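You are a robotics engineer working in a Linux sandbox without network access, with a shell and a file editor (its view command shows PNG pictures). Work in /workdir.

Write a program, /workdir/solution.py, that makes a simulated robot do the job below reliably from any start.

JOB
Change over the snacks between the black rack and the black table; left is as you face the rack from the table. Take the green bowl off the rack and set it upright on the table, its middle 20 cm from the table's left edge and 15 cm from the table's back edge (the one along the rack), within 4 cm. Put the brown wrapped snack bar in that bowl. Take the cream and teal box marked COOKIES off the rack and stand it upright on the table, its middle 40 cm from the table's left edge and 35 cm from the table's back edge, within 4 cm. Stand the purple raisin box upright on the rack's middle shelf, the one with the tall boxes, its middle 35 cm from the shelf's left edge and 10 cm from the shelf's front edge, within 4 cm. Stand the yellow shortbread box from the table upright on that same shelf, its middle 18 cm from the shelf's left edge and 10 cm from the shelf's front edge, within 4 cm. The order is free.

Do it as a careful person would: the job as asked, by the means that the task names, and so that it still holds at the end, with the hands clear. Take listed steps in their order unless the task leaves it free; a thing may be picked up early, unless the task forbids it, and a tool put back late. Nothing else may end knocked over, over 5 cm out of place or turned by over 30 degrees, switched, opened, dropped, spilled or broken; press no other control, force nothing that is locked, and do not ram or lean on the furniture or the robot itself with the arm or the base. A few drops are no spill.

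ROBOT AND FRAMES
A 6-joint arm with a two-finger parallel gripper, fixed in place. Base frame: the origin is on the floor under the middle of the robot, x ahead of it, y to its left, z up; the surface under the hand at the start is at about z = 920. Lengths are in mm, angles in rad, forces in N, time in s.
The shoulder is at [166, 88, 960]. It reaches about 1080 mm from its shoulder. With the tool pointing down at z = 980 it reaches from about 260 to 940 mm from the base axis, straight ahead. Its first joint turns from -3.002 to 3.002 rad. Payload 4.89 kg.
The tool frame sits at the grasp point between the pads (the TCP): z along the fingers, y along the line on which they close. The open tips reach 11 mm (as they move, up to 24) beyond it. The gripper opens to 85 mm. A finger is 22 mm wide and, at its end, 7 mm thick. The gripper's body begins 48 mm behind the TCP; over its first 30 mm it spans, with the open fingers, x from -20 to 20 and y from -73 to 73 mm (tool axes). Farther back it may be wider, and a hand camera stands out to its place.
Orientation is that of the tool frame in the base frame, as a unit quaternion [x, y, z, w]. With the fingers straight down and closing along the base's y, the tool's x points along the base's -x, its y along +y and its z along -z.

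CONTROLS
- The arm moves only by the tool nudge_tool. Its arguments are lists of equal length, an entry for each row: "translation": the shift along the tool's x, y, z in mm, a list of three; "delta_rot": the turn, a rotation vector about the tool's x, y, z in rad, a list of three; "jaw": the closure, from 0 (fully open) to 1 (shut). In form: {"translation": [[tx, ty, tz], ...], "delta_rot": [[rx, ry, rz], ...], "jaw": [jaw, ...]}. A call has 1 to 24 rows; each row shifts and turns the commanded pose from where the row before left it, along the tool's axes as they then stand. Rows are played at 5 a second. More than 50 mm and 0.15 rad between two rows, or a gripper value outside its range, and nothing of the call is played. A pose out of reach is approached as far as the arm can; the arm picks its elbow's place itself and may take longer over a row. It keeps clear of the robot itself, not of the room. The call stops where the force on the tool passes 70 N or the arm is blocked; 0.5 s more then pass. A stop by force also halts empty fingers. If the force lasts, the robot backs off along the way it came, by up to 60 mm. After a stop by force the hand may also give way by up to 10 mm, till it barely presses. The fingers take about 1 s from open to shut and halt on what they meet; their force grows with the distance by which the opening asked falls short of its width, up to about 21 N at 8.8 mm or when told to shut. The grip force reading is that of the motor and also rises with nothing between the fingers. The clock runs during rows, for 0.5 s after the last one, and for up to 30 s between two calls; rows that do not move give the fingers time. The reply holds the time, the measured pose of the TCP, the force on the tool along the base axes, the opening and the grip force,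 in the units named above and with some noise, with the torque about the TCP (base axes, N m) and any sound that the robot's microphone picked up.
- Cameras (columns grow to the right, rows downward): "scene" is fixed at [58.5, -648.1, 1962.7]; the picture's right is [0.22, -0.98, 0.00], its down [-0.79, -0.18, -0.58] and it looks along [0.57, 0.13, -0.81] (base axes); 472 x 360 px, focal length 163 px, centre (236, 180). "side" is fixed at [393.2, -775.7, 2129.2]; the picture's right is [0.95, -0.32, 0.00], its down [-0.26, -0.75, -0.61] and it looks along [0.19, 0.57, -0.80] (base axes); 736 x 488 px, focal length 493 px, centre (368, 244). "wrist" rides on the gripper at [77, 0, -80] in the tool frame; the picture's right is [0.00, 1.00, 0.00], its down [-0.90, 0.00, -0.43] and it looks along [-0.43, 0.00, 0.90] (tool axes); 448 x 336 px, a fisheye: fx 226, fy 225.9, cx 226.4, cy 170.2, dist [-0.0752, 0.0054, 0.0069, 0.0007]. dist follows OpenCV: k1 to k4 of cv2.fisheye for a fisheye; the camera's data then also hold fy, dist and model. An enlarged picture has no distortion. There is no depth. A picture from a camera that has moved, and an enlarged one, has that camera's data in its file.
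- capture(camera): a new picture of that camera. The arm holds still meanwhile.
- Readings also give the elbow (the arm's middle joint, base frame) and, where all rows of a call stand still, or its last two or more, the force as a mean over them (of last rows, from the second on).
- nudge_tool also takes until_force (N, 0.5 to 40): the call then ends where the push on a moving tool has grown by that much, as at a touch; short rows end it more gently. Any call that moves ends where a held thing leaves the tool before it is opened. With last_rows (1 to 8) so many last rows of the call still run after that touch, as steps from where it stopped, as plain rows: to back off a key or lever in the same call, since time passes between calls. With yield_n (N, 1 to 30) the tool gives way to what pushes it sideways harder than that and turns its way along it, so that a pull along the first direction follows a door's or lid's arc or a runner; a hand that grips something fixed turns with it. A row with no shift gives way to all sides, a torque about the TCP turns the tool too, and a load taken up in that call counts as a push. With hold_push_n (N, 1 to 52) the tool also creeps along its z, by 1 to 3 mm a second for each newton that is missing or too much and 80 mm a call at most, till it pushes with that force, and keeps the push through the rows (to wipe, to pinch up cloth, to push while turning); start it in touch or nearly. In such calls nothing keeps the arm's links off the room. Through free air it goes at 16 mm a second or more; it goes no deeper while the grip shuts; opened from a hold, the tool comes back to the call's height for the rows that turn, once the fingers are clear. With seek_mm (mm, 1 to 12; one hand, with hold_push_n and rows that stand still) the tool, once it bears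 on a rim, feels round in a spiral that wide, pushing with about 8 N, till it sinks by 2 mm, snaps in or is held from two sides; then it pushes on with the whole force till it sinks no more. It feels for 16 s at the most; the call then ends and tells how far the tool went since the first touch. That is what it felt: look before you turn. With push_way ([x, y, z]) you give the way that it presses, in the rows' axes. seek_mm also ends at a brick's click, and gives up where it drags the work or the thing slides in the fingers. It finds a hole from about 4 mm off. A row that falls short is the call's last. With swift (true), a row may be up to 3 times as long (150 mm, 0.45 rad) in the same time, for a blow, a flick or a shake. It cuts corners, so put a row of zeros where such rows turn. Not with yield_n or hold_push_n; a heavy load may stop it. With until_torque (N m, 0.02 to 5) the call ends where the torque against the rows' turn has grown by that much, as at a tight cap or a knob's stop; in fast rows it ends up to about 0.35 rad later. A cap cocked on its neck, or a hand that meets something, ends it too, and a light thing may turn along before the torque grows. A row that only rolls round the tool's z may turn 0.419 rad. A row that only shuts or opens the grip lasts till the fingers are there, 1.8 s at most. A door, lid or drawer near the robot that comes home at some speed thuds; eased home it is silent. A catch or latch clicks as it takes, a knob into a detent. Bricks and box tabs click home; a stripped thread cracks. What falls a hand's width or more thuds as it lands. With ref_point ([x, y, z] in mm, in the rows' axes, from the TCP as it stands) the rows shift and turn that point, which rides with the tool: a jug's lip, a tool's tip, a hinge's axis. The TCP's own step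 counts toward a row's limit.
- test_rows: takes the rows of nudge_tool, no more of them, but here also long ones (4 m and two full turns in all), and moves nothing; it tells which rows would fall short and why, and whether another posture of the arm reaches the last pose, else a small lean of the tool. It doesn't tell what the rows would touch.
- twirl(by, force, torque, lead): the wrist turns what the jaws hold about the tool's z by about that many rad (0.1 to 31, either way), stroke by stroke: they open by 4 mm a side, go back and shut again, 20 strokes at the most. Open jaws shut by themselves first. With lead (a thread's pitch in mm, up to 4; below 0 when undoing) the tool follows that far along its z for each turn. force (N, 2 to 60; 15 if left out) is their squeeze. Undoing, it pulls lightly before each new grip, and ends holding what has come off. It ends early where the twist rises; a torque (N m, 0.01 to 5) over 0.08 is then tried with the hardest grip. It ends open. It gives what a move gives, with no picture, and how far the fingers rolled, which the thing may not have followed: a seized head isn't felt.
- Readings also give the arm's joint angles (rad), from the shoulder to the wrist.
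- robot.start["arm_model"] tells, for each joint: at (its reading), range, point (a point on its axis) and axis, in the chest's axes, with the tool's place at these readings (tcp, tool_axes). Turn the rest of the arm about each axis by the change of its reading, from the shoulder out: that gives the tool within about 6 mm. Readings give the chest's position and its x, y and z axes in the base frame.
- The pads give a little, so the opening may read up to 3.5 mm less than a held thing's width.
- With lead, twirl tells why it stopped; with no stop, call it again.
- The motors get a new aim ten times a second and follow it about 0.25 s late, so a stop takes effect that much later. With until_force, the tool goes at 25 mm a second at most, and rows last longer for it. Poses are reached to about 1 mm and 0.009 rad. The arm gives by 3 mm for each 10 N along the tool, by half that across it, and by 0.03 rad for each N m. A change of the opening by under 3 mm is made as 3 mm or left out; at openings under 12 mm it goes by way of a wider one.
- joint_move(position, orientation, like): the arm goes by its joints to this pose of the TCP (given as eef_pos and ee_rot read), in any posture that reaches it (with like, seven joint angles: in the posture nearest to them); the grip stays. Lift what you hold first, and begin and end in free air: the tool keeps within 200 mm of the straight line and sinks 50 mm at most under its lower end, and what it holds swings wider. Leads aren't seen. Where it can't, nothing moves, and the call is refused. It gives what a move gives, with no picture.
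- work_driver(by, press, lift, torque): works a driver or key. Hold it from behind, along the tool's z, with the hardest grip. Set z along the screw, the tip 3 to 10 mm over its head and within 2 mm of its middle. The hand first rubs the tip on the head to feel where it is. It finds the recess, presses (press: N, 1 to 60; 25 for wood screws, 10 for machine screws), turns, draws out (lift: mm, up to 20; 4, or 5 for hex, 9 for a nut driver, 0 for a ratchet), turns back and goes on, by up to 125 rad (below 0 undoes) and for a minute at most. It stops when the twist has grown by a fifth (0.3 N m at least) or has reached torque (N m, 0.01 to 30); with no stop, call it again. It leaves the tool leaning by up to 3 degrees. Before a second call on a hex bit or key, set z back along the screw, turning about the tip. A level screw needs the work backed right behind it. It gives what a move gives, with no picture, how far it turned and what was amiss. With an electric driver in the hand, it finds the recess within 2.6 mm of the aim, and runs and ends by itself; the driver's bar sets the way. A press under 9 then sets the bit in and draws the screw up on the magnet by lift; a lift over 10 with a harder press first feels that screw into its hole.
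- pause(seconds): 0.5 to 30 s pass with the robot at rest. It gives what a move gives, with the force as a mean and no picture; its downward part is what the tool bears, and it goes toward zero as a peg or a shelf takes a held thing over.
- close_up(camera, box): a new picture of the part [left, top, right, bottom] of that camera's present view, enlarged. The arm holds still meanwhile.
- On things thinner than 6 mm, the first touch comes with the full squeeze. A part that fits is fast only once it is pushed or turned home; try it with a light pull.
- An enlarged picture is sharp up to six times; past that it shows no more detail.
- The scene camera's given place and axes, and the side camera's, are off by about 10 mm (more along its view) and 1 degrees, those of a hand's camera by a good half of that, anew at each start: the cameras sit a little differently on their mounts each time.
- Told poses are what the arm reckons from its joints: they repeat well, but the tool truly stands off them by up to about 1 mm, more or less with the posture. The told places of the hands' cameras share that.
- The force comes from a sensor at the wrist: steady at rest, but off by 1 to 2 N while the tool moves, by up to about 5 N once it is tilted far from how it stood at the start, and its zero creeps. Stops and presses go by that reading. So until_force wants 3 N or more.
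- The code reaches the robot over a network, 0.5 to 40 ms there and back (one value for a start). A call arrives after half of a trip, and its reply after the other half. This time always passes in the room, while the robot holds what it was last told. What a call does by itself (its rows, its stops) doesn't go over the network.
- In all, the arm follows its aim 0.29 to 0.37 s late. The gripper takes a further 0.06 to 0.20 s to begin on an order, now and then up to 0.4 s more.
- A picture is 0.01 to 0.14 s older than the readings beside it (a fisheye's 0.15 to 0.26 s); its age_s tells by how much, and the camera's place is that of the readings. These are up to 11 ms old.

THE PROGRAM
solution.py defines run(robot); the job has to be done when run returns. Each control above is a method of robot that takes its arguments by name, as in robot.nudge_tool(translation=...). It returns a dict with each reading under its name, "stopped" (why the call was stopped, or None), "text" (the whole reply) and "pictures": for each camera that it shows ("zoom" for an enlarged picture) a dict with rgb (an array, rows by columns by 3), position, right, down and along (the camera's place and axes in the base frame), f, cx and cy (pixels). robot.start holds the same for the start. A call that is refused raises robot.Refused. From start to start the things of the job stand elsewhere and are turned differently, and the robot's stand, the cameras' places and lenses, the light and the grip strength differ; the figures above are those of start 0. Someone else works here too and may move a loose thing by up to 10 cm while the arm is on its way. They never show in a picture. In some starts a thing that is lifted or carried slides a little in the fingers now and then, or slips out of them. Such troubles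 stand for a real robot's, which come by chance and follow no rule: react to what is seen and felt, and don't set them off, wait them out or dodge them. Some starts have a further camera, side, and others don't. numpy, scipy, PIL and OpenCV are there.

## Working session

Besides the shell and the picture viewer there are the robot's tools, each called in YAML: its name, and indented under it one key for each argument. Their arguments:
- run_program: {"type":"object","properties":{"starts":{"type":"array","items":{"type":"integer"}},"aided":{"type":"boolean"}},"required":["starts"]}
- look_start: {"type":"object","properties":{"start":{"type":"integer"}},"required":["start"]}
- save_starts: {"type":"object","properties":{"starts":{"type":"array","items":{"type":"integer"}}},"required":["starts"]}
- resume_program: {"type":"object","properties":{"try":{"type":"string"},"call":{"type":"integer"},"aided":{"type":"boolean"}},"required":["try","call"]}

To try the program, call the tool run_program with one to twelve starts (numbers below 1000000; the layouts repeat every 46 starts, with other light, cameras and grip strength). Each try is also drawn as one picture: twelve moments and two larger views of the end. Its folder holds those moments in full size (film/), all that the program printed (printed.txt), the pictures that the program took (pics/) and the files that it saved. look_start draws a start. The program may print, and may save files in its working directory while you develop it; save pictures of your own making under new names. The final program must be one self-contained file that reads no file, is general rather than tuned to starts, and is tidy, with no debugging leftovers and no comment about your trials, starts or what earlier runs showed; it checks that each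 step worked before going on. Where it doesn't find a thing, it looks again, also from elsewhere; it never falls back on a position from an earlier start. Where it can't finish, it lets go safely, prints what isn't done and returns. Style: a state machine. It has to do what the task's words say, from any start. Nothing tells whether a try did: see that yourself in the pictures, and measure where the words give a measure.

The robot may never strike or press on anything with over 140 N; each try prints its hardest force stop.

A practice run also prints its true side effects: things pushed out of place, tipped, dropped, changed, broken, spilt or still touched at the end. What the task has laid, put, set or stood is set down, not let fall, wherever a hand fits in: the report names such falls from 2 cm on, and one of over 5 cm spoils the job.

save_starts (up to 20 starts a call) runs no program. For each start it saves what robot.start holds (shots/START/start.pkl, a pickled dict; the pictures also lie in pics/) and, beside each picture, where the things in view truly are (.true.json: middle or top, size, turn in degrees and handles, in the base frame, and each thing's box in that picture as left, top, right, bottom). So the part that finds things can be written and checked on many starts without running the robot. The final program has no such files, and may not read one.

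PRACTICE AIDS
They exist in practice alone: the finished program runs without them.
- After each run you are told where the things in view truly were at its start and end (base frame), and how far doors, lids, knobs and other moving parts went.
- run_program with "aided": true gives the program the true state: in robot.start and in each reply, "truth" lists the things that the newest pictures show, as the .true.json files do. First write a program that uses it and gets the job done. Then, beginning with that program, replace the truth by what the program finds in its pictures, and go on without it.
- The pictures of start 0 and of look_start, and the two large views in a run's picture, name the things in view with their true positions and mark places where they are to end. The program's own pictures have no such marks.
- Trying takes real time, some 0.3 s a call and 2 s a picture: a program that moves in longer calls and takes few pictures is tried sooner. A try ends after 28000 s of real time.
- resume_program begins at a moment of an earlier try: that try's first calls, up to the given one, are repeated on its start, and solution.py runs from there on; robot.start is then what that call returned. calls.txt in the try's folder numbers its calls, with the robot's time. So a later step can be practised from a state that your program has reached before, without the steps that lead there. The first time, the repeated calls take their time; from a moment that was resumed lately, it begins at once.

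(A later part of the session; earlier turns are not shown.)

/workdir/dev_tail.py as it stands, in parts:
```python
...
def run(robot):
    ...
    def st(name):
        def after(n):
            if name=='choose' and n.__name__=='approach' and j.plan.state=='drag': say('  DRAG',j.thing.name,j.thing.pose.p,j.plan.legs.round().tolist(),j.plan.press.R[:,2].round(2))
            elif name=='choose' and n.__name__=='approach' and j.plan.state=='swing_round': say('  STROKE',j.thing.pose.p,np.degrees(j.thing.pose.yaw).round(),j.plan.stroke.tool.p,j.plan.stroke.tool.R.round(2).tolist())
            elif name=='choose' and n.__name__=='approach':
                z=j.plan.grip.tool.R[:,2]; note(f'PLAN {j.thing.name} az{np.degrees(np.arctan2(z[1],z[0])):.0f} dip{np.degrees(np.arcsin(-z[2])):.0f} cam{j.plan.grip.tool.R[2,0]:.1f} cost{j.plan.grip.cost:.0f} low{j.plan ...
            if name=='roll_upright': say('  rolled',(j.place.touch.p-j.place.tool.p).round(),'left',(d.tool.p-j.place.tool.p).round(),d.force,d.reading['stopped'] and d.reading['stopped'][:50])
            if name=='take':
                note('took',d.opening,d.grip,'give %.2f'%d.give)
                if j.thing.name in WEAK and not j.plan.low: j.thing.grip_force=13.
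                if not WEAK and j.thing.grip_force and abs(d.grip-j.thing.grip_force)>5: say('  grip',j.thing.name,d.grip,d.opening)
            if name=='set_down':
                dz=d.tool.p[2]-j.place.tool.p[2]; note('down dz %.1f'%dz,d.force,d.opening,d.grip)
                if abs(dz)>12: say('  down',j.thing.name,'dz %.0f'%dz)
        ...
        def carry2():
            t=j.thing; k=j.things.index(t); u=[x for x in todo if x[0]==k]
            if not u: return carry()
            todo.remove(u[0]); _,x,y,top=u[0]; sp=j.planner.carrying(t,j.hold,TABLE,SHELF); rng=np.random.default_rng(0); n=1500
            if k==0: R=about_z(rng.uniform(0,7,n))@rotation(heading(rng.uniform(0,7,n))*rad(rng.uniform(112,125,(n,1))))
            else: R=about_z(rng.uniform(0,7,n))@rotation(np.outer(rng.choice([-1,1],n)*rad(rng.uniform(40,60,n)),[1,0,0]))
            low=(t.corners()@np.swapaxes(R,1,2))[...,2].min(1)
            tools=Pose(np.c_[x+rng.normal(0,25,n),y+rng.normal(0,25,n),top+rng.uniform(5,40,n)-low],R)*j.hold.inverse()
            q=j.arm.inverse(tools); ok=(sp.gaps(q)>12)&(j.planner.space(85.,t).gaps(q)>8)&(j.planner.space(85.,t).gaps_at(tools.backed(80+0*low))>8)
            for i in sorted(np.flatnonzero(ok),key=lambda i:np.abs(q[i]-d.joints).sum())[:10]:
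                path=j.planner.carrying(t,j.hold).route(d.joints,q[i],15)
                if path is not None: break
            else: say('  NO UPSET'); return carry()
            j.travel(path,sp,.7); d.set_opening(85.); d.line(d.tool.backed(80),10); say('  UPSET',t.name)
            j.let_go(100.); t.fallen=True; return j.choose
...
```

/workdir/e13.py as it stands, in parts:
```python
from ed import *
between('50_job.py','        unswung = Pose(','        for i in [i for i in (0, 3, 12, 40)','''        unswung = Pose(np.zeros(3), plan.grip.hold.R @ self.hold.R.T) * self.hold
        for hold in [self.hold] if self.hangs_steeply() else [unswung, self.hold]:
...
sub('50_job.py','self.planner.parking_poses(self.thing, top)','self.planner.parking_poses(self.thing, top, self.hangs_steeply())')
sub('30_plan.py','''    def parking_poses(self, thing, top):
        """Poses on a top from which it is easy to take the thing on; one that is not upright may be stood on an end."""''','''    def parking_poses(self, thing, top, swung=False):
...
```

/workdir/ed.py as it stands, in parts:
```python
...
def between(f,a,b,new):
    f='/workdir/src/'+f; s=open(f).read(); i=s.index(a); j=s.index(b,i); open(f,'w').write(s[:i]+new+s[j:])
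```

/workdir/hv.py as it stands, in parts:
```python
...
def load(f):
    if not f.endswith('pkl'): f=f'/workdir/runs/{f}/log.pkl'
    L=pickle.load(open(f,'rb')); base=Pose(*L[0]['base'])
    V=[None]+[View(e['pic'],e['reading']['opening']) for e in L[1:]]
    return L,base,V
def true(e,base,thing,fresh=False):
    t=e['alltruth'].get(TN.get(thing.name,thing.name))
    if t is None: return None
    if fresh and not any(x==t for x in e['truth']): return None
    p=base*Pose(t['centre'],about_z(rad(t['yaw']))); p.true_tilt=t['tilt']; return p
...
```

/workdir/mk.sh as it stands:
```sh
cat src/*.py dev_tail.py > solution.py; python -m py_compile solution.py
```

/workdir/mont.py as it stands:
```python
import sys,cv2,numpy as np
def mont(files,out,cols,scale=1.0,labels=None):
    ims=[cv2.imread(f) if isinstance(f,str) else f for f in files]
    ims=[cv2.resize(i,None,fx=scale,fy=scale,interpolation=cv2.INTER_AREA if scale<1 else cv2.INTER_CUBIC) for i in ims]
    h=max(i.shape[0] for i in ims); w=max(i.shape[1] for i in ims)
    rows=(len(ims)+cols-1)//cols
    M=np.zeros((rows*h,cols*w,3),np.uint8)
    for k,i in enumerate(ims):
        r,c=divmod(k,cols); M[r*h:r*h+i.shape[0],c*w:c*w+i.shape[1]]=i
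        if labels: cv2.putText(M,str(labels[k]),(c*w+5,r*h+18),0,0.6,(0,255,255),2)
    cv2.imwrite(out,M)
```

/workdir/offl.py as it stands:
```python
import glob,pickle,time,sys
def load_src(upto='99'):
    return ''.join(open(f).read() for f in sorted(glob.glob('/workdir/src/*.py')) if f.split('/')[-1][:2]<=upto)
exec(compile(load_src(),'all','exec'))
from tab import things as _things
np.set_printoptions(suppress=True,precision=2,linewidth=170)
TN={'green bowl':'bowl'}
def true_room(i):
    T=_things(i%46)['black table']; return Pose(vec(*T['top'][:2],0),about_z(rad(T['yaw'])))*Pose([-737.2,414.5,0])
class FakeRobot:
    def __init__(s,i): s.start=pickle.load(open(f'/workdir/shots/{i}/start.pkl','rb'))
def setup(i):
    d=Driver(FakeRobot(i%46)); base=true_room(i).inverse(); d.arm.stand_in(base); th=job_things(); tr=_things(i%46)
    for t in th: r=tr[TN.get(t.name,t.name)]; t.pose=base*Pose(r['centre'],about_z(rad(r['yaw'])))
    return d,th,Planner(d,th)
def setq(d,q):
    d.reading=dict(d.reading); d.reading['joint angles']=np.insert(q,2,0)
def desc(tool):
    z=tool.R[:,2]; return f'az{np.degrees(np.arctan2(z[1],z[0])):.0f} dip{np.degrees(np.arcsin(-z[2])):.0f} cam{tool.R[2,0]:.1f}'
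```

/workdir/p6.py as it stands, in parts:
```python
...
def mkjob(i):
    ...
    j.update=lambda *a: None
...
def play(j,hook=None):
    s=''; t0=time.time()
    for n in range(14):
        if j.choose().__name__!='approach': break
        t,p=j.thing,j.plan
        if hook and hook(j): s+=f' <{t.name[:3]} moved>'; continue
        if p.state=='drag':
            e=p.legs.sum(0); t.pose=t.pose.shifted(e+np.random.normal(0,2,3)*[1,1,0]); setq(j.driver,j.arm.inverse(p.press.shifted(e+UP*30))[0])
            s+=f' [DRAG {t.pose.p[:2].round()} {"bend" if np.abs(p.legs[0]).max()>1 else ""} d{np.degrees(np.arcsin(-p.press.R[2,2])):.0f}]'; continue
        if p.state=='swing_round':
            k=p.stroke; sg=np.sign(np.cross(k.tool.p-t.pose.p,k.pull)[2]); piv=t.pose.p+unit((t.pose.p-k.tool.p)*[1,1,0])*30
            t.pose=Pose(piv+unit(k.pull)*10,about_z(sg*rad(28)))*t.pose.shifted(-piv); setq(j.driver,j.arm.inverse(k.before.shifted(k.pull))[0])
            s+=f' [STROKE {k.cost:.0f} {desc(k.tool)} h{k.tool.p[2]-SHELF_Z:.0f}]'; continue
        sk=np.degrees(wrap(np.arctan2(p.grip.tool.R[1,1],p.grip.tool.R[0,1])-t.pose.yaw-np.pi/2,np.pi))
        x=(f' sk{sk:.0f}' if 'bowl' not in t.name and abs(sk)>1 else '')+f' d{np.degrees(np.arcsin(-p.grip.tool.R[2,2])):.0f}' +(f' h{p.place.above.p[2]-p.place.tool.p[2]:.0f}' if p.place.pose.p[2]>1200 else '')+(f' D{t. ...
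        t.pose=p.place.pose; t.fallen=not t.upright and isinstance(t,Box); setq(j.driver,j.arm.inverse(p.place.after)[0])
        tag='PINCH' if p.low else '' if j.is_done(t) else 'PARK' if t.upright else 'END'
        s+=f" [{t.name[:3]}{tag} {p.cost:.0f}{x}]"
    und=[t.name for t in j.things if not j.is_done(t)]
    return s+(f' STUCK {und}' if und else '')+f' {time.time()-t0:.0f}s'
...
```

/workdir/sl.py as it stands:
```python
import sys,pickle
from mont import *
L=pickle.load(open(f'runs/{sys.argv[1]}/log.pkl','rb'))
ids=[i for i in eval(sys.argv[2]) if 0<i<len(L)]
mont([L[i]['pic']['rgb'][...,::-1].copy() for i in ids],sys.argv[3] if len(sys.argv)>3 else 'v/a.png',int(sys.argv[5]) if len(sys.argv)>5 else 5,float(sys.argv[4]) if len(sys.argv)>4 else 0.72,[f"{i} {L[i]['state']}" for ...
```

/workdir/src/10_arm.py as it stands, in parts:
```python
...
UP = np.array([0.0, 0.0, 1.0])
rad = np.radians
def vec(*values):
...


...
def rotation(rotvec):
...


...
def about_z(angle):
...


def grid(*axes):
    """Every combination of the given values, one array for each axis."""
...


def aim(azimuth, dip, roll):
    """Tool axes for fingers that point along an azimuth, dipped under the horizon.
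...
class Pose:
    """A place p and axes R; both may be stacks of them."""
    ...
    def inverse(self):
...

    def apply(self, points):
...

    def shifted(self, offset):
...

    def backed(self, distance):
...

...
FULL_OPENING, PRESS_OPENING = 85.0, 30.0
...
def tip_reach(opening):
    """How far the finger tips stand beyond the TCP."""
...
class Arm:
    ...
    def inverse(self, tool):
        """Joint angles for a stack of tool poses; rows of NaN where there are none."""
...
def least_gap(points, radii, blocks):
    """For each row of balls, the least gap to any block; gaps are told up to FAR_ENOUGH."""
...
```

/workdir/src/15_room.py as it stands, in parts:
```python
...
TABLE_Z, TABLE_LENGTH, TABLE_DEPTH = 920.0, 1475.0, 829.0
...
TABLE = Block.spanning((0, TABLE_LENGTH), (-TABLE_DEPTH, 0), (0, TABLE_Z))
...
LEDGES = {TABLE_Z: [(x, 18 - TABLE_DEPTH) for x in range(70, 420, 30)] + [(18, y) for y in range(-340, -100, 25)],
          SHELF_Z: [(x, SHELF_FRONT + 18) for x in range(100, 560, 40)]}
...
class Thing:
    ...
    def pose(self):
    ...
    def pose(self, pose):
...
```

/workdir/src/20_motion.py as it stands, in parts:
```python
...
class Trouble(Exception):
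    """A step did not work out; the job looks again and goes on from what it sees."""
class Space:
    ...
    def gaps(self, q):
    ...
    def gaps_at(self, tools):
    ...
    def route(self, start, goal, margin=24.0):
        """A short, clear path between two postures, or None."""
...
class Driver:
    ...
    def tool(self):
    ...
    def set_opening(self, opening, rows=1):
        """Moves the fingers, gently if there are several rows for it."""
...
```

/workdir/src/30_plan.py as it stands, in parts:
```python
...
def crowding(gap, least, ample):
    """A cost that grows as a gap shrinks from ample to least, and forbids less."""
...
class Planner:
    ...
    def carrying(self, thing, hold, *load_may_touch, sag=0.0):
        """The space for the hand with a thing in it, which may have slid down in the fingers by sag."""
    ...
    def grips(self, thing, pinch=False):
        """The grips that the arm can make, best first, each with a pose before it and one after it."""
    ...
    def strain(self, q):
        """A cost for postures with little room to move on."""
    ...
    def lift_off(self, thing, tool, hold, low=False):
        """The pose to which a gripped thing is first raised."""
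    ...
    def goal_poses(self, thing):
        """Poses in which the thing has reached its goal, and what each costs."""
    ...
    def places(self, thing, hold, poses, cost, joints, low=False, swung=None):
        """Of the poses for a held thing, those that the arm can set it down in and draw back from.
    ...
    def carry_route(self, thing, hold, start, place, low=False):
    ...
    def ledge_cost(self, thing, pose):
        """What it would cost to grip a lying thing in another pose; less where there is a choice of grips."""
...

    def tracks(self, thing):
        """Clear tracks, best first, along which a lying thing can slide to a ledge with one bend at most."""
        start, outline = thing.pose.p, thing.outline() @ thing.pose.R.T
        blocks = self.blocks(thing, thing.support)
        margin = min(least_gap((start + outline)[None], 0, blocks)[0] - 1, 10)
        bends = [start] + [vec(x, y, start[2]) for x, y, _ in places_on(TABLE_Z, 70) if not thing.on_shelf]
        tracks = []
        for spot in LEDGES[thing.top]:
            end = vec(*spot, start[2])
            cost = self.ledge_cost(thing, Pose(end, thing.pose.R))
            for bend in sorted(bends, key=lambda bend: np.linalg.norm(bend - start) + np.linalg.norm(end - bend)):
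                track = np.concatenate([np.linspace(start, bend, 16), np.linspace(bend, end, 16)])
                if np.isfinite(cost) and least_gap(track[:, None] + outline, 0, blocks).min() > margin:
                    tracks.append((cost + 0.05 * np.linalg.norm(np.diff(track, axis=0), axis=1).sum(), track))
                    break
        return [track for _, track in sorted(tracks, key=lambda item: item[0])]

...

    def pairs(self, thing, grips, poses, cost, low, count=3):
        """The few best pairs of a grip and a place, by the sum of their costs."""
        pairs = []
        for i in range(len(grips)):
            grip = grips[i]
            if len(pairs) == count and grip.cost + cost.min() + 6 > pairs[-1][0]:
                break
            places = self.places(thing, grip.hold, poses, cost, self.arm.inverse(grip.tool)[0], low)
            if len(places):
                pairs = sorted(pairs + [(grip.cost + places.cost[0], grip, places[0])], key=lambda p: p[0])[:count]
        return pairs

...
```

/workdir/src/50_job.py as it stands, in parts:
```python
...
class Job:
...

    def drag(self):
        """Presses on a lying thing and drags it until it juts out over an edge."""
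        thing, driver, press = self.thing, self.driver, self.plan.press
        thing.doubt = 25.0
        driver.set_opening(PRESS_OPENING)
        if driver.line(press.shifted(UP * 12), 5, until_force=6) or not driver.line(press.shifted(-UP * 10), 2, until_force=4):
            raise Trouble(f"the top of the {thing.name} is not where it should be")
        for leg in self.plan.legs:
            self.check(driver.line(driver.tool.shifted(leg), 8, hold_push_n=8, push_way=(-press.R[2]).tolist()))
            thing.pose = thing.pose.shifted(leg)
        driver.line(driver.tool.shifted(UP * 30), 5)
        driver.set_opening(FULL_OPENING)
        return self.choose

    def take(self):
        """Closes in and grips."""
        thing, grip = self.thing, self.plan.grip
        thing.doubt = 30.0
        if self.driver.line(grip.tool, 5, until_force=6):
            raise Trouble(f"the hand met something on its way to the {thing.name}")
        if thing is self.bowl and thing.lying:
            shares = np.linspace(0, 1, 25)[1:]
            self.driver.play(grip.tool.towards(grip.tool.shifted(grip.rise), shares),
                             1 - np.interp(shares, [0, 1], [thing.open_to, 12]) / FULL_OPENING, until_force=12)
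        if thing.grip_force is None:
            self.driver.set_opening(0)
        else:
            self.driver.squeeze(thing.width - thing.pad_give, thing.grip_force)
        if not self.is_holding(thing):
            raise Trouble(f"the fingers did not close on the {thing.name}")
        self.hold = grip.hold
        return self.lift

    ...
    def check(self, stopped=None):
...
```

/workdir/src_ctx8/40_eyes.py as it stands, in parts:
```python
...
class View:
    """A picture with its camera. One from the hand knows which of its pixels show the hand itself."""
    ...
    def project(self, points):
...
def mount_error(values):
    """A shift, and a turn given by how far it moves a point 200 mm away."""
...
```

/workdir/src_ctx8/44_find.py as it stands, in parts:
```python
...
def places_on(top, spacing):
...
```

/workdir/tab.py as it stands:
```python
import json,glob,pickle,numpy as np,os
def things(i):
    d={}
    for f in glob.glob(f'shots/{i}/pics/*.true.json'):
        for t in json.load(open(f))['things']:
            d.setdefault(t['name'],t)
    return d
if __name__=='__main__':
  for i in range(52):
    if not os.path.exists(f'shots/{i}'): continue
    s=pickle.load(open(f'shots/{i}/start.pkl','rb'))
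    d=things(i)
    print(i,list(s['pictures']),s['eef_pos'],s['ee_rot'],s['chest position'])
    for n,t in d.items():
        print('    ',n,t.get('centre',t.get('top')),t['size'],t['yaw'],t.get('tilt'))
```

```bash
cd /workdir && grep -v "search\|ask\|tune" runs/060_start6/notes.txt | cut -c1-170 | sed -n 1,90p; python sl.py 060_start6 '[33,34,35,36,37,38,39,40,41,44,45,46,47,48,49]' v/a.png 0.7 5
```

```text
[98] PLAN green bowl az80 dip42 cam-0.0 cost30 lowFalse to [ 200. -150.  944.]
[109]   follow 13 green bowl same err [-2.3 -2.3  0. ]
[115] took 4.0 31.7 give 0.30
[133]   UPSET green bowl
[189] PLAN cookie box az64 dip27 cam-0.9 cost27 lowFalse to [ 400. -350.  982.]
[197]   follow 20 cookie box same err [-0.4  0.7 -0.1]
[205] took 33.9 9.6 give 0.30
[208]    inhand 21 lift cooki dc 0 [0. 0. 0.] tilt 0 err [ 0.  2. -1.] true tilt 0
[222]   UPSET cookie box
[257]   way_up 25 cookie box 2 1.0 tilt 90
[270] PLAN green bowl az180 dip59 cam-0.0 cost0 lowFalse to [ 200. -150.  944.]
[281]   follow 28 green bowl same err [-1.5 -2.   0. ]
[286] took 5.1 33.2 give 0.30
[296] down dz -2.2 [-0.6  0.4  0.2] 5.1 32.9
[330]   way_up 32 cookie box 2 1.0 tilt 90
[330]   DRAG cookie box [ 418.  -393.   938.5] [[0.0, 0.0, 0.0], [-108.0, -418.0, 0.0]] [ 0.  0. -1.]
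[344]   follow 33 cookie box same err [-1.2 -0.5  0.2]
[366]   PLAY drag stopped in row 4: the held thing left the tool; the commande [ 308.4 -812.   987.9] aim [ 308.8 -810.5 1007.6] 
[384]   way_up 35 cookie box 2 1.0 tilt 90
[384] PLAN cookie box az48 dip-0 cam-0.0 cost13 lowFalse to [ 400. -350.  982.]
[396]   follow 36 cookie box same err [-1.5  0.6  0. ]
[404] took 33.9 10.3 give 0.30
[408]    inhand 37 lift cooki dc 0 [0. 0. 0.] tilt 90 err [-0. -1. -2.] true tilt 90
[452]   way_up 41 cookie box 2 1.0 tilt 90
[452]   DRAG cookie box [ 374.2 -549.   938.5] [[0.0, 0.0, 0.0], [-94.0, -262.0, 0.0]] [ 0.  0. -1.]
[466]   follow 42 cookie box same err [-0.4  0.4  0.7]
[503]   way_up 44 cookie box 2 1.0 tilt 90
[503] PLAN cookie box az66 dip-0 cam-0.0 cost5 lowFalse to [ 400. -350.  982.]
[515]   follow 45 cookie box same err [0.5 0.  0.1]
[523] took 33.9 9.8 give 0.30
[526]    inhand 46 lift cooki dc 0 [0. 0. 0.] tilt 90 err [ 0. -0. -1.] true tilt 90
[532]    inhand 47 carry cooki dc 0 [0. 0. 0.] tilt 36 err [-1. -0. -0.] true tilt 36
[537]    inhand 48 carry cooki dc 0 [0. 0. 0.] tilt 0 err [-0.  0. -0.] true tilt 0
[545] down dz -0.6 [ 0.3 -1.7 -0.8] 33.9 9.9
[586] PLAN shortbread box az88 dip27 cam0.9 cost34 lowFalse to [  99.  139. 1302.]
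[599]   follow 53 shortbread box same err [1.1 1.2 0.7]
[607] took 41.6 9.9 give 0.30
[610]    inhand 54 lift short dc 24 [-9. -1. 11.] tilt 7 err [-1. -0.  1.] true tilt 7
[619]   UPSET shortbread box
[645]   way_up 58 shortbread box 2 0.0 tilt 0
[656]   way_up 59 shortbread box 3 1.0 tilt 0
[656] PLAN shortbread box az71 dip30 cam0.9 cost24 lowFalse to [  99.  139. 1302.]
[663]   follow 60 shortbread box same err [-0.3  1.   0.2]
[671] took 41.6 9.6 give 0.30
[675]    inhand 61 lift short dc 0 [0. 0. 0.] tilt 0 err [-0.  0. -1.] true tilt 0
[685]    inhand 62 carry short dc 0 [0. 0. 0.] tilt 0 err [-0.  0. -2.] true tilt 1
[690]    inhand 63 carry short dc 0 [0. 0. 0.] tilt 0 err [-0. -0. -2.] true tilt 1
[697] down dz -0.1 [ 0.3 -1.4 -1. ] 41.6 9.4
[729] PLAN raisin box az-143 dip27 cam-0.9 cost7 lowFalse to [ 269.  139. 1332.]
[738]   follow 68 raisin box same err [-0.2  0.6  0.7]
[745] took 33.9 13.7 give 0.30
[749]    inhand 69 lift raisi dc 0 [0. 0. 0.] tilt 0 err [-1. -0.  0.] true tilt 0
[762]   UPSET raisin box
[799]   way_up 73 raisin box 2 -1.0 tilt 90
[799]   DRAG raisin box [ 263.2 -471.   938. ] [[0.0, 0.0, 0.0], [-43.0, -340.0, 0.0]] [ 0.  0. -1.]
[809]   follow 74 raisin box same err [-0.8  0.1  0.9]
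[852]   way_up 76 raisin box 2 -1.0 tilt 90
[852] PLAN raisin box az54 dip-0 cam-0.0 cost11 lowFalse to [ 360. -600.  988.]
[876]   follow 77 raisin box same err [0.  0.8 0.5]
[884] took 33.9 13.2 give 0.30
[888]    inhand 78 lift raisi dc 0 [0. 0. 0.] tilt 90 err [-0.  1. -0.] true tilt 90
[894]    inhand 79 carry raisi dc 0 [0. 0. 0.] tilt 73 err [-1.  0. -0.] true tilt 72
[900]    inhand 80 carry raisi dc 0 [0. 0. 0.] tilt 0 err [ 1.  1. -0.] true tilt 1
[908] down dz 0.6 [-0.4 -0.2 -2.4] 33.9 13.0
[924] PLAN raisin box az0 dip27 cam-0.9 cost6 lowFalse to [ 269.  139. 1332.]
[933]   follow 83 raisin box same err [-1.3 -0.1  0.1]
[940] took 33.9 14.1 give 0.30
[944]    inhand 84 lift raisi dc 41 [40. -1.  6.] tilt 0 err [ 1. -0.  0.] true tilt 0
[948]    inhand 85 lift raisi dc 0 [0. 0. 0.] tilt 0 err [ 2. -1.  1.] true tilt 0
[954]    inhand 86 lift raisi dc 0 [0. 0. 0.] tilt 0 err [ 1. -1.  0.] true tilt 0
[958]    inhand 87 carry raisi dc 0 [0. 0. 0.] tilt 0 err [ 1. -1. -0.] true tilt 0
[1001]   way_up 91 raisin box 2 0.0 tilt 0
[1009]   way_up 92 raisin box 3 1.0 tilt 0
[1009] PLAN raisin box az-20 dip24 cam-0.9 cost7 lowFalse to [ 269.  139. 1332.]
[1020]   follow 93 raisin box same err [ 0.  -0.   0.2]
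[1028] took 33.9 13.5 give 0.30
[1031]    inhand 94 lift raisi dc 0 [0. 0. 0.] tilt 0 err [ 0.  0. -0.] true tilt 0
[1040]    inhand 95 carry raisi dc 0 [0. 0. 0.] tilt 0 err [-8.  1. -3.] true tilt 5
[1046]    inhand 96 carry raisi dc 0 [0. 0. 0.] tilt 0 err [-8.  0. -2.] true tilt 4
[1053]    inhand 97 set_down raisi dc 0 [0. 0. 0.] tilt 0 err [-8.  1. -3.] true tilt 4
[1053] down dz 11.5 [ 0.5 -0.6 -1.1] 33.9 13.6
[1110] PLAN snack bar az101 dip90 cam-0.0 cost0 lowFalse to [ 193. -153.  964.]
[1117]   follow 104 snack bar same err [-0.2  1.1  0.7]
[1124] took 33.6 9.1 give 0.30
[1133]   follow 105 green bowl same err [-2.6  0.5  0. ]
[1139] down dz -5.6 [ 0.1 -0.9  0.1] 33.6 9.2
```

View /workdir/v/a.png

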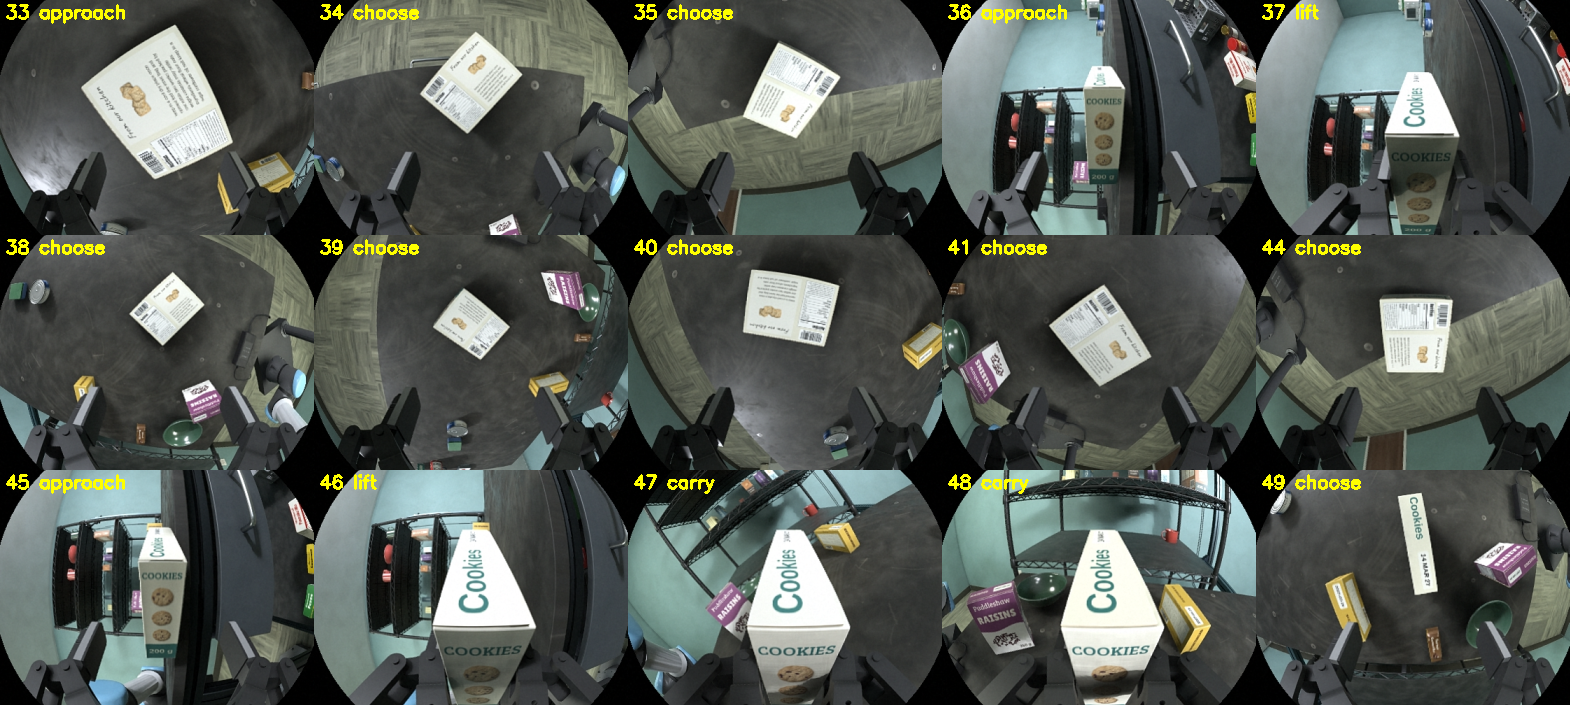

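```bash
cd /workdir && python - <<'E'
from offl import *
import json
seen=set()
for f in sorted(glob.glob('shots/*/pics/*.true.json')):
    i=int(f.split('/')[1]); J=json.load(open(f))
    for t in (J if isinstance(J,list) else J.get('things',[])):
        if 'drawer' in json.dumps(t) or t.get('handles'):
            k=t['name']
            if k not in seen:
                seen.add(k); print(i,json.dumps(t)[:600]); b=true_room(i).inverse()
                for h in t.get('handles',[]): print(h)
E
cat > g4.py <<'E'
from p6 import *
for l,k in ((1,1),(1,2),(4,3),(15,3),(9,2),(25,2),(35,1),(14,1),(41,3)):
    j=mkjob(l); t=j.things[k]; P=j.planner; print(l,t.name,j.arm.pivot[:2].round(),np.degrees(j.arm.base.yaw).round())
    for yaw in range(0,180,30):
        R=about_z(rad(yaw))@rotation([np.pi/2,0,0])
        c=[P.ledge_cost(t,Pose([*s,TABLE_Z+t.size[1]/2],R)) for s in LEDGES[TABLE_Z]]
        print('  ',yaw,' '.join('  -' if not np.isfinite(x) else '%3.0f'%x for x in c))
E
python g4.py
```

```text
0 {"name": "mug", "centre": [790.0, -126.0, 1614.0], "size": [114.0, 80.0, 76.0], "yaw": -98.0, "tilt": 0, "foot_top_z": [1576.0, 1652.0], "handles": [[783.0, -177.0, 1620.0]], "box": [143, 65, 170, 91]}
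[783.0, -177.0, 1620.0]
1 cookie box [-230. -440.] 90.0
   0   -   -   -   -   -   -   -   -   -   -   -   -  26  27  29  36  48  46  76 106  97   -
   30   -   -   -   -   -   -   -   -   -   -   -   -  36  36  32  38  47  49  81  88  79   -
   60   -   -   -   -   -   -   -   -   -   -   -   -  41  40  46  53  79  91   -   -   -   -
   90   -   -   -   -   -   -   -   -   -   -   -   -  28  29  31  40  78 120   -   -   -   -
   120   -   -   -   -   -   -   -   -   -   -   -   -  26  27  29  35  42  45  70  83 114   -
   150   -   -   -   -   -   -   -   -   -   -   -   -  26  27  30  37  45  50  85 114  89   -
1 shortbread box [-230. -440.] 90.0
   0   -   -   -   -   -   -   -   -   -   -   -   -  38  34  33  39  47  53 105   - 122   -
   30   -   -   -   -   -   -   -   -   -   -   -   -   -   -   -  91 104 113   -   -   -   -
   60   -   -   -   -   -   -   -   -   -   -   -   -   -   -   -   -   -   -   -   -   -   -
   90   -   -   -   -   -   -   -   -   -   -   -   -   -   -   -   -   -   -   -   -   -   -
   120   -   -   -   -   -   -   -   -   -   -   -   -  31  30  32  44 113   -   -   -   -   -
   150   -   -   -   -   -   -   -   -   -   -   -   -  30  29  30  39  46  52 105   - 117   -
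4 raisin box [-280. -340.] 90.0
   0   -   -   -   -   -   -   -   -   -   -   -   -   -   -   -   -   -   -   -   -   -   -
   30   -   -   -   -   -   -   -   -   -   -   -   -   -   -   -   -   -   -   -   -   -   -
   60   -   -   -   -   -   -   -   -   -   -   -   -   -   -   -   -   -   -   -   -   -   -
   90   -   -   -   -   -   -   -   -   -   -   -   -   -   -   -   -   -   -   -   -   -   -
   120   -   -   -   -   -   -   -   -   -   -   -   -   -   -   -   -   -   -   -   -   -   -
   150   -   -   -   -   -   -   -   -   -   -   -   -   -   -   -   -   -   -   -   -   -   -
15 raisin box [-187. -458.] 45.0
   0   -   -   -   -   -   -   -   -   -   -   -   -  29  34  34  48  60  65  98   -   -   -
   30   -   -   -   -   -   -   -   -   -   -   -   -  20  21  24  28  29  35  42  72   -   -
   60   -   -   -   -   -   -   -   -   -   -   -   -  21  22  25  28  29  35  35  42  75 122
   90   -   -   -   -   -   -   -   -   -   -   -   -  20  21  24  27  29  35  36  51 115 144
   120   -   -   -   -   -   -   -   -   -   -   -   -  44  36  34  34  33  36  36  42  71 117
   150   -   -   -   -   -   -   -   -   -   -   -   -  95  75  74  73  78  82  81 103 142   -
9 shortbread box [-287. -258.] 45.0
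   0   -   -   -   -   -   -   -   -   -   -   -   -   -   -   -   -   -   -   -   -   -   -
   30   -   -  79  23  17  17  19  29  66   -   -   -   -   -   -   -   -   -   -   -   -   -
   60   -   -  58  21  16  17  19  29  53   -   -   -   -   -   -   -   -   -   -   -   -   -
   90   -   -  58  23  20  22  33  38   -   -   -   -   -   -   -   -   -   -   -   -   -   -
   120   -   -   -   -   -   -   -   -   -   -   -   -   -   -   -   -   -   -   -   -   -   -
   150   -   -   -   -   -   -   -   -   -   -   -   -   -   -   -   -   -   -   -   -   -   -
25 shortbread box [-287. -359.] 45.0
   0  77  74  74  74  74   -   -   -   -   -   -   -   -   -   -   -   -   -   -   -   -   -
   30  13  13  12  12  12  12  12  12  13  18  24  37   -   -   -   -   -   -   -   -   -   -
   60  10  11  11  11  11  11  11  11  12  17  23  34   -   -   -   -   -   -   -   -   -   -
   90  11  12  12  12  12  12  12  14  15  21  38   -   -   -   -   -   -   -   -   -   -   -
   120  22  24  33  34  40  50  51  56  66  76  92   -   -   -   -   -   -   -   -   -   -   -
   150   -   -   -   -   -   -   -   -   -   -   -   -   -   -   -   -   -   -   -   -   -   -
35 cookie box [-330. -340.] 90.0
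   0   -   -   -   -   -   -   -   -   -   -   -   -   -   -   -   -   -   -   -   -   -   -
   30   -   -   -   -   -   -   -   -   -   -   -   -   -   -   -   -   -   -   -   -   -   -
   60   -   -   -   -   -   -   -   -   -   -   -   -   -   -   -   -   -   -   -   -   -   -
   90   -   -   -   -   -   -   -   -   -   -   -   -   -   -   -   -   -   -   -   -   -   -
   120   -   -   -   -   -   -   -   -   -   -   -   -   -   -   -   -   -   -   -   -   -   -
   150   -   -   -   -   -   -   -   -   -   -   -   -   -   -   -   -   -   -   -   -   -   -
14 cookie box [-188. -358.] 45.0
   0   -   -   -   -   -   -   -   -   -   -   -   -  33  32  32  35  38  41  42  41  61 104
   30   -   -   -   -   -   -   -   -   -   -   -   -  47  42  35  38  42  44  44  42  59  77
   60   -   -   -   -   -   -   -   -   -   -   -   -  53  47  48  47  69  71  78  58  80   -
   90   -   -   -   -   -   -   -   -   -   -   -   -  35  34  35  40  65  75  86  73 106   -
   120   -   -   -   -   -   -   -   -   -   -   -   -  33  32  32  35  38  41  41  42  70   -
   150   -   -   -   -   -   -   -   -   -   -   -   -  34  32  33  36  39  43  43  42  61  85
41 raisin box [-220. -450.] 0.0
   0   -   -   -   -   -   -  62  44  36  25  18  16  36  44  45  46   - 121   -   -   -   -
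   30   -   -   -   -   -   -  65  44  38  31  20  18  26  27  29  32  45  60 109 102   -   -
   60   -   -   -   -   -   -  80  73  68  65  59  59  28  28  30  33  48  46   -  94  76   -
   90   -   -   -   -   -   -  93  72  64  49  42  30  26  27  29  32  45  50 114  98 106   -
   120   -   -   -   -   -   -  62  48  38  26  19  16  62  56  50  49  50  45 114  86  62   -
   150   -   -   -   -   -   -  62  44  36  24  18  16   -   - 102  96   - 121   -   -   -   -
```

```bash
cd /workdir && cat > g5.py <<'E'
from offl import *
L=pickle.load(open('runs/060_start6/log.pkl','rb'))
from mont import *
ims=[]
for i in (34,36,45,77):
    e=L[i]; v=View(e['pic']); v.camera=Pose(*e['mybase'])*v.told*mount_error(e['mount'])
    im=cv2.resize(v.rgb[...,::-1].copy(),None,fx=2,fy=2,interpolation=cv2.INTER_CUBIC)
    def line(a,b,c):
        p=v.project(np.linspace(a,b,60))*2
        for x in p:
            if np.abs(x).max()<3000: cv2.circle(im,tuple(x.astype(int)),1,c,-1)
    line(vec(0,-829,920),vec(900,-829,920),(0,0,255))
    for z in (800,850): line(vec(380,-850,z),vec(560,-850,z),(0,255,255) if z==800 else (0,255,0))
    ims.append(im)
cv2.imwrite('v/a.png',np.vstack([np.hstack(ims[:2]),np.hstack(ims[2:])]))
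E
python g5.py
```

```text
(no output)
```

View /workdir/v/a.png

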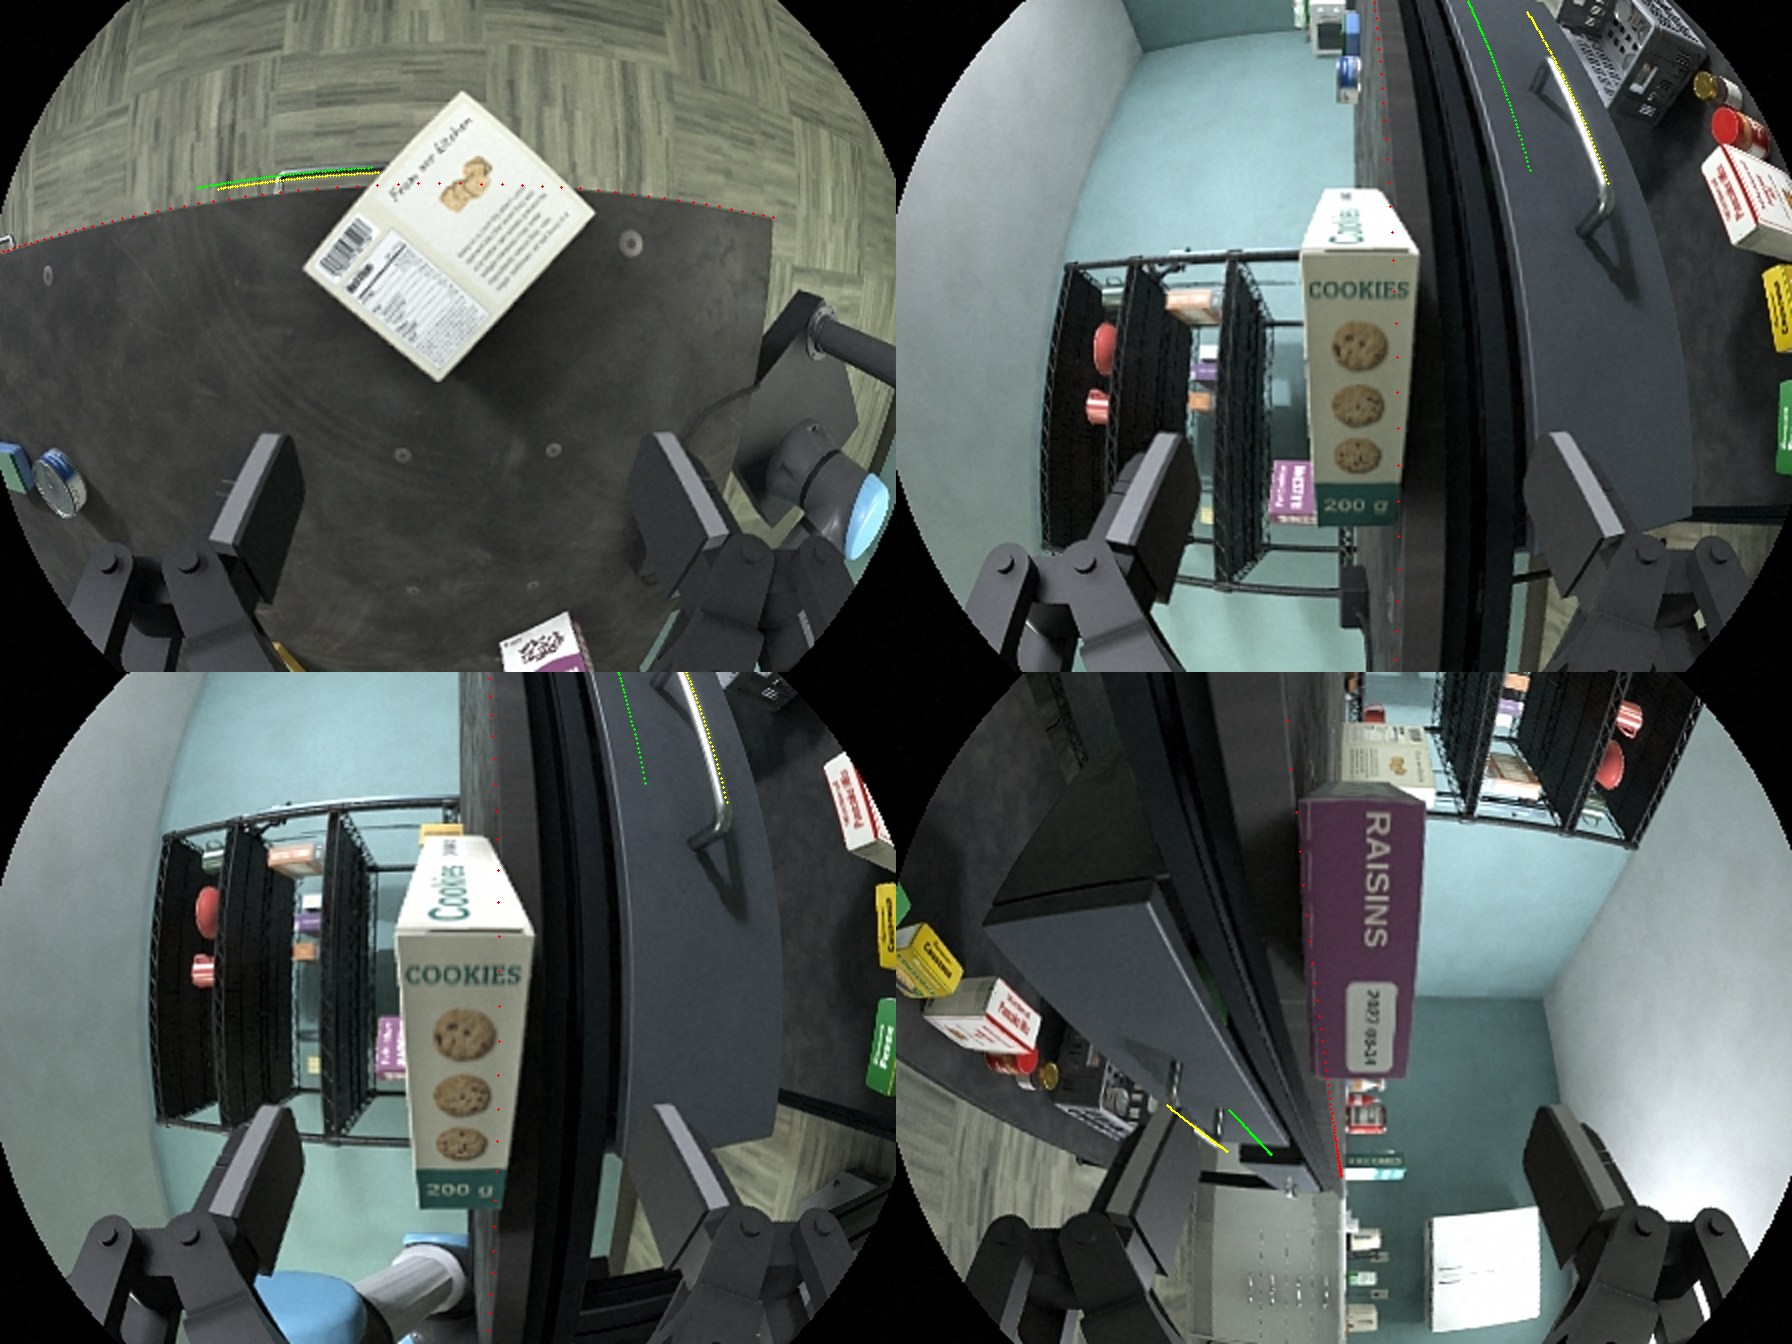

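```bash
cd /workdir && python - <<'E'
from ed import *
between('30_plan.py','    def tracks(self, thing):','    def pairs(self','''    def tracks(self, thing, turn):
        """Clear tracks, best first, on which a lying thing slides to a ledge with one bend at most, and turns so far."""
        start, outline = thing.pose.p, thing.outline() @ thing.pose.R.T
        blocks, turns = self.blocks(thing, thing.support), about_z(turn * np.clip(np.linspace(-1, 1, 31), 0, 1))
        margin = min(least_gap((start + outline)[None], 0, blocks)[0] - 1, 8)
        bends = [start] + [vec(x, y, start[2]) for x, y, _ in places_on(TABLE_Z, 70) if not thing.on_shelf]
        tracks = []
        for end in (vec(*spot, start[2]) for spot in LEDGES[thing.top]):
            cost = self.ledge_cost(thing, Pose(end, turns[-1] @ thing.pose.R))
            lengths = cdist(bends, [start, end]).sum(1)
            for i in np.argsort(lengths)[:60] if cost < np.inf else []:
                track = Pose(np.concatenate([np.linspace(start, bends[i], 16), np.linspace(bends[i], end, 16)[1:]]), turns)
                if least_gap(track.apply(outline), 0, blocks).min() > margin:
                    tracks.append((cost + 0.05 * lengths[i], track))
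                    break
        return [track for _, track in sorted(tracks, key=lambda item: item[0])]

    def drag(self, thing):
        """The best way to drag a lying thing to a ledge under the finger tips, or None."""
        azimuth, dip, roll = grid(rad(np.arange(0, 360, 15)), rad([90, 70, 50, 34, 25]), [0, np.pi])
        tips = Pose(np.outer(thing.pose.p[2] - thing.top + 11 * np.cos(dip), UP), aim(azimuth, dip, roll))
        presses, space = tips.backed(tip_reach(PRESS_OPENING) + 0 * dip), self.space(PRESS_OPENING, thing)
        for turn in rad([0, 40, -40, 80] if isinstance(thing, Box) else [0]):
            for track in self.tracks(thing, turn)[:6]:
                tools = [track[i] * presses for i in range(len(track.p))]
                tools = [tools[0].backed(45 + 0 * dip).shifted(UP * 20), *tools, tools[-1].shifted(UP * 30)]
                q = np.array([self.arm.inverse(tool) for tool in tools])
                cost = np.max([crowding(space.gaps(row), 7, 24) + self.strain(row) for row in q], 0) + 10 * np.cos(dip)
                cost[~(np.abs(np.diff(q, axis=0)).max((0, 2)) < 0.8)] = np.inf
                best = np.argmin(cost)
                path = self.space(thing.open_to).route(self.driver.joints, q[0, best]) if cost[best] < np.inf else None
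                if path is not None:
                    return SimpleNamespace(state="drag", path=path, press=presses[best], track=track[::15])
        return None

''')
between('50_job.py','    def drag(self):','    def take(self)','''    def drag(self):
        """Presses on a lying thing and drags it until it juts out over an edge."""
        thing, line, track = self.thing, self.driver.line, self.plan.track
        tools, axes, thing.doubt = track * self.plan.press, thing.pose.R, 25.0
        self.driver.set_opening(PRESS_OPENING)
        if line(tools[0].shifted(UP * 12), 5, until_force=6) or not line(tools[0].shifted(-UP * 10), 2, until_force=4):
            raise Trouble(f"the top of the {thing.name} is not where it should be")
        for leg in (1, 2):
            self.check(line(tools[leg], 8, hold_push_n=8, push_way=(-tools.R[0, 2]).tolist()))
            thing.pose = track[leg] * Pose(np.zeros(3), axes)
        line(tools[2].shifted(UP * 30), 5)
        self.driver.set_opening(FULL_OPENING)
        return self.choose

''')
s=open('p6.py').read()
i=s.index("            e=p.legs.sum(0)"); k=s.index("        if p.state=='swing_round'")
s=s[:i]+"""            t.pose=(p.track[2]*Pose(np.zeros(3),t.pose.R)).shifted(np.random.normal(0,2,3)*[1,1,0]); setq(j.driver,j.arm.inverse((p.track[2]*p.press).shifted(UP*30))[0])
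            s+=f' [DRAG {t.pose.p[:2].round()} {"bend" if np.abs(p.track.p[1]-p.track.p[0]).max()>1 else ""} t{np.degrees(p.track.yaw[2]):.0f} d{np.degrees(np.arcsin(-p.press.R[2,2])):.0f}]'; continue
"""+s[k:]
open('p6.py','w').write(s)
s=open('dev_tail.py').read()
s=s.replace("j.plan.legs.round().tolist(),","j.plan.track.p.round().tolist(),np.degrees(j.plan.track.yaw[2]).round(),").replace("rng.uniform(112,125,","rng.uniform(138,152,").replace("rng.uniform(40,60,n)","rng.uniform(40,60,n)+25*(k==2)").replace("top+rng.uniform(5,40,n)","top+rng.uniform(5,100 if k!=1 and k!=3 else 40,n)")
open('dev_tail.py','w').write(s)
E
cat > g6.py <<'E'
from p6 import *
for l,x in ((0,220),(8,280),(24,130),(2,220)):
    j=mkjob(l); t=j.things[0]; P=j.planner; t.fallen=True; t.pose=Pose([x,-811,944.5],rotation([np.pi,0,0]))
    g=P.grips(t); print(l,len(g),g.cost.round(), np.degrees(np.arctan2(g.tool.R[:,1,2],g.tool.R[:,0,2])).round(),g.tool.R[:,2,1])
    poses,cost=P.goal_poses(t)
    for i in range(min(len(g),4)):
        gr=g[i]; tool=gr.tool.shifted(gr.rise); pl=P.places(t,gr.hold,poses,cost,j.arm.inverse(gr.tool)[0]); r=P.lift_off(t,tool,gr.hold)
        print('  ',len(pl),j.arm.inverse(gr.tool)[0],j.arm.inverse(tool)[0],P.carrying(t,gr.hold,TABLE).gaps_at(tool),r and (r.p-tool.p), r and P.carry_route(t,gr.hold,j.arm.inverse(r)[0],pl[0]) is not None, P.space(66).route(j.driver.joints,j.arm.inverse(gr.before)[0]) is not None)
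E
python g6.py
```

```text
0 12 [0. 0. 0. 0. 0. 0. 0. 0. 0. 0. 0. 0.] [45. 45. 48. 48. 51. 51. 54. 54. 57. 57. 60. 60.] [ 1. -1.  1. -1.  1. -1.  1. -1.  1. -1.  1. -1.]
   139 [-2.21  0.95  1.05  0.43  0.64 -1.57] [-2.11  0.77  1.11  0.31  0.54 -1.57] [-13.18] None None True
   144 [-2.21  0.95  1.05  0.43  0.64  1.57] [-2.11  0.77  1.11  0.31  0.54  1.57] [-13.18] None None True
   139 [-2.19  0.99  0.97  0.39  0.68 -1.57] [-2.1   0.8   1.06  0.29  0.58 -1.57] [-4.25] None None True
   144 [-2.19  0.99  0.97  0.39  0.68  1.57] [-2.1   0.8   1.06  0.29  0.58  1.57] [-4.25] None None True
8 18 [0. 0. 0. 0. 0. 0. 0. 0. 0. 0. 0. 0. 0. 0. 0. 0. 2. 2.] [48. 48. 51. 51. 54. 54. 57. 57. 60. 60. 63. 63. 66. 66. 69. 69. 45. 45.] [ 1. -1.  1. -1.  1. -1.  1. -1.  1. -1.  1. -1.  1. -1.  1. -1.  1. -1.]
   144 [-2.    0.88  1.18  0.49  0.49 -1.57] [-1.89  0.73  1.18  0.34  0.37 -1.57] [1.37] None None True
   136 [-2.    0.88  1.18  0.49  0.49  1.57] [-1.89  0.73  1.18  0.34  0.37  1.57] [1.37] None None True
   144 [-1.99  0.92  1.11  0.46  0.53 -1.57] [-1.89  0.76  1.13  0.32  0.42 -1.57] [10.31] [ 0.  0. 42.] True True
   136 [-1.99  0.92  1.11  0.46  0.53  1.57] [-1.89  0.76  1.13  0.32  0.42  1.57] [10.31] [ 0.  0. 42.] True True
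24 12 [0. 0. 0. 0. 0. 0. 0. 0. 0. 0. 0. 0.] [45. 45. 48. 48. 51. 51. 54. 54. 57. 57. 60. 60.] [ 1. -1.  1. -1.  1. -1.  1. -1.  1. -1.  1. -1.]
   147 [-2.19  0.96  1.03  0.42  0.62 -1.57] [-2.09  0.78  1.09  0.3   0.52 -1.57] [-8.04] None None True
   146 [-2.19  0.96  1.03  0.42  0.62  1.57] [-2.09  0.78  1.09  0.3   0.52  1.57] [-8.04] None None True
   147 [-2.18  0.99  0.96  0.38  0.66 -1.57] [-2.08  0.81  1.04  0.28  0.57 -1.57] [0.94] None None True
   146 [-2.18  0.99  0.96  0.38  0.66  1.57] [-2.08  0.81  1.04  0.28  0.57  1.57] [0.94] None None True
2 10 [0. 0. 0. 0. 0. 0. 0. 0. 0. 0.] [45. 45. 48. 48. 51. 51. 54. 54. 57. 57.] [ 1. -1.  1. -1.  1. -1.  1. -1.  1. -1.]
   127 [-2.14  0.99  0.96  0.38  0.57 -1.57] [-2.04  0.83  1.    0.26  0.47 -1.57] [11.73] [ 0.  0. 52.] True True
   136 [-2.14  0.99  0.96  0.38  0.57  1.57] [-2.04  0.83  1.    0.26  0.47  1.57] [11.73] [ 0.  0. 52.] True True
   127 [-2.13  1.04  0.87  0.34  0.61 -1.57] [-2.03  0.86  0.94  0.24  0.51 -1.57] [20.97] [ 0.  0. 52.] True True
   136 [-2.13  1.04  0.87  0.34  0.61  1.57] [-2.03  0.86  0.94  0.24  0.51  1.57] [20.97] [ 0.  0. 52.] True True
```

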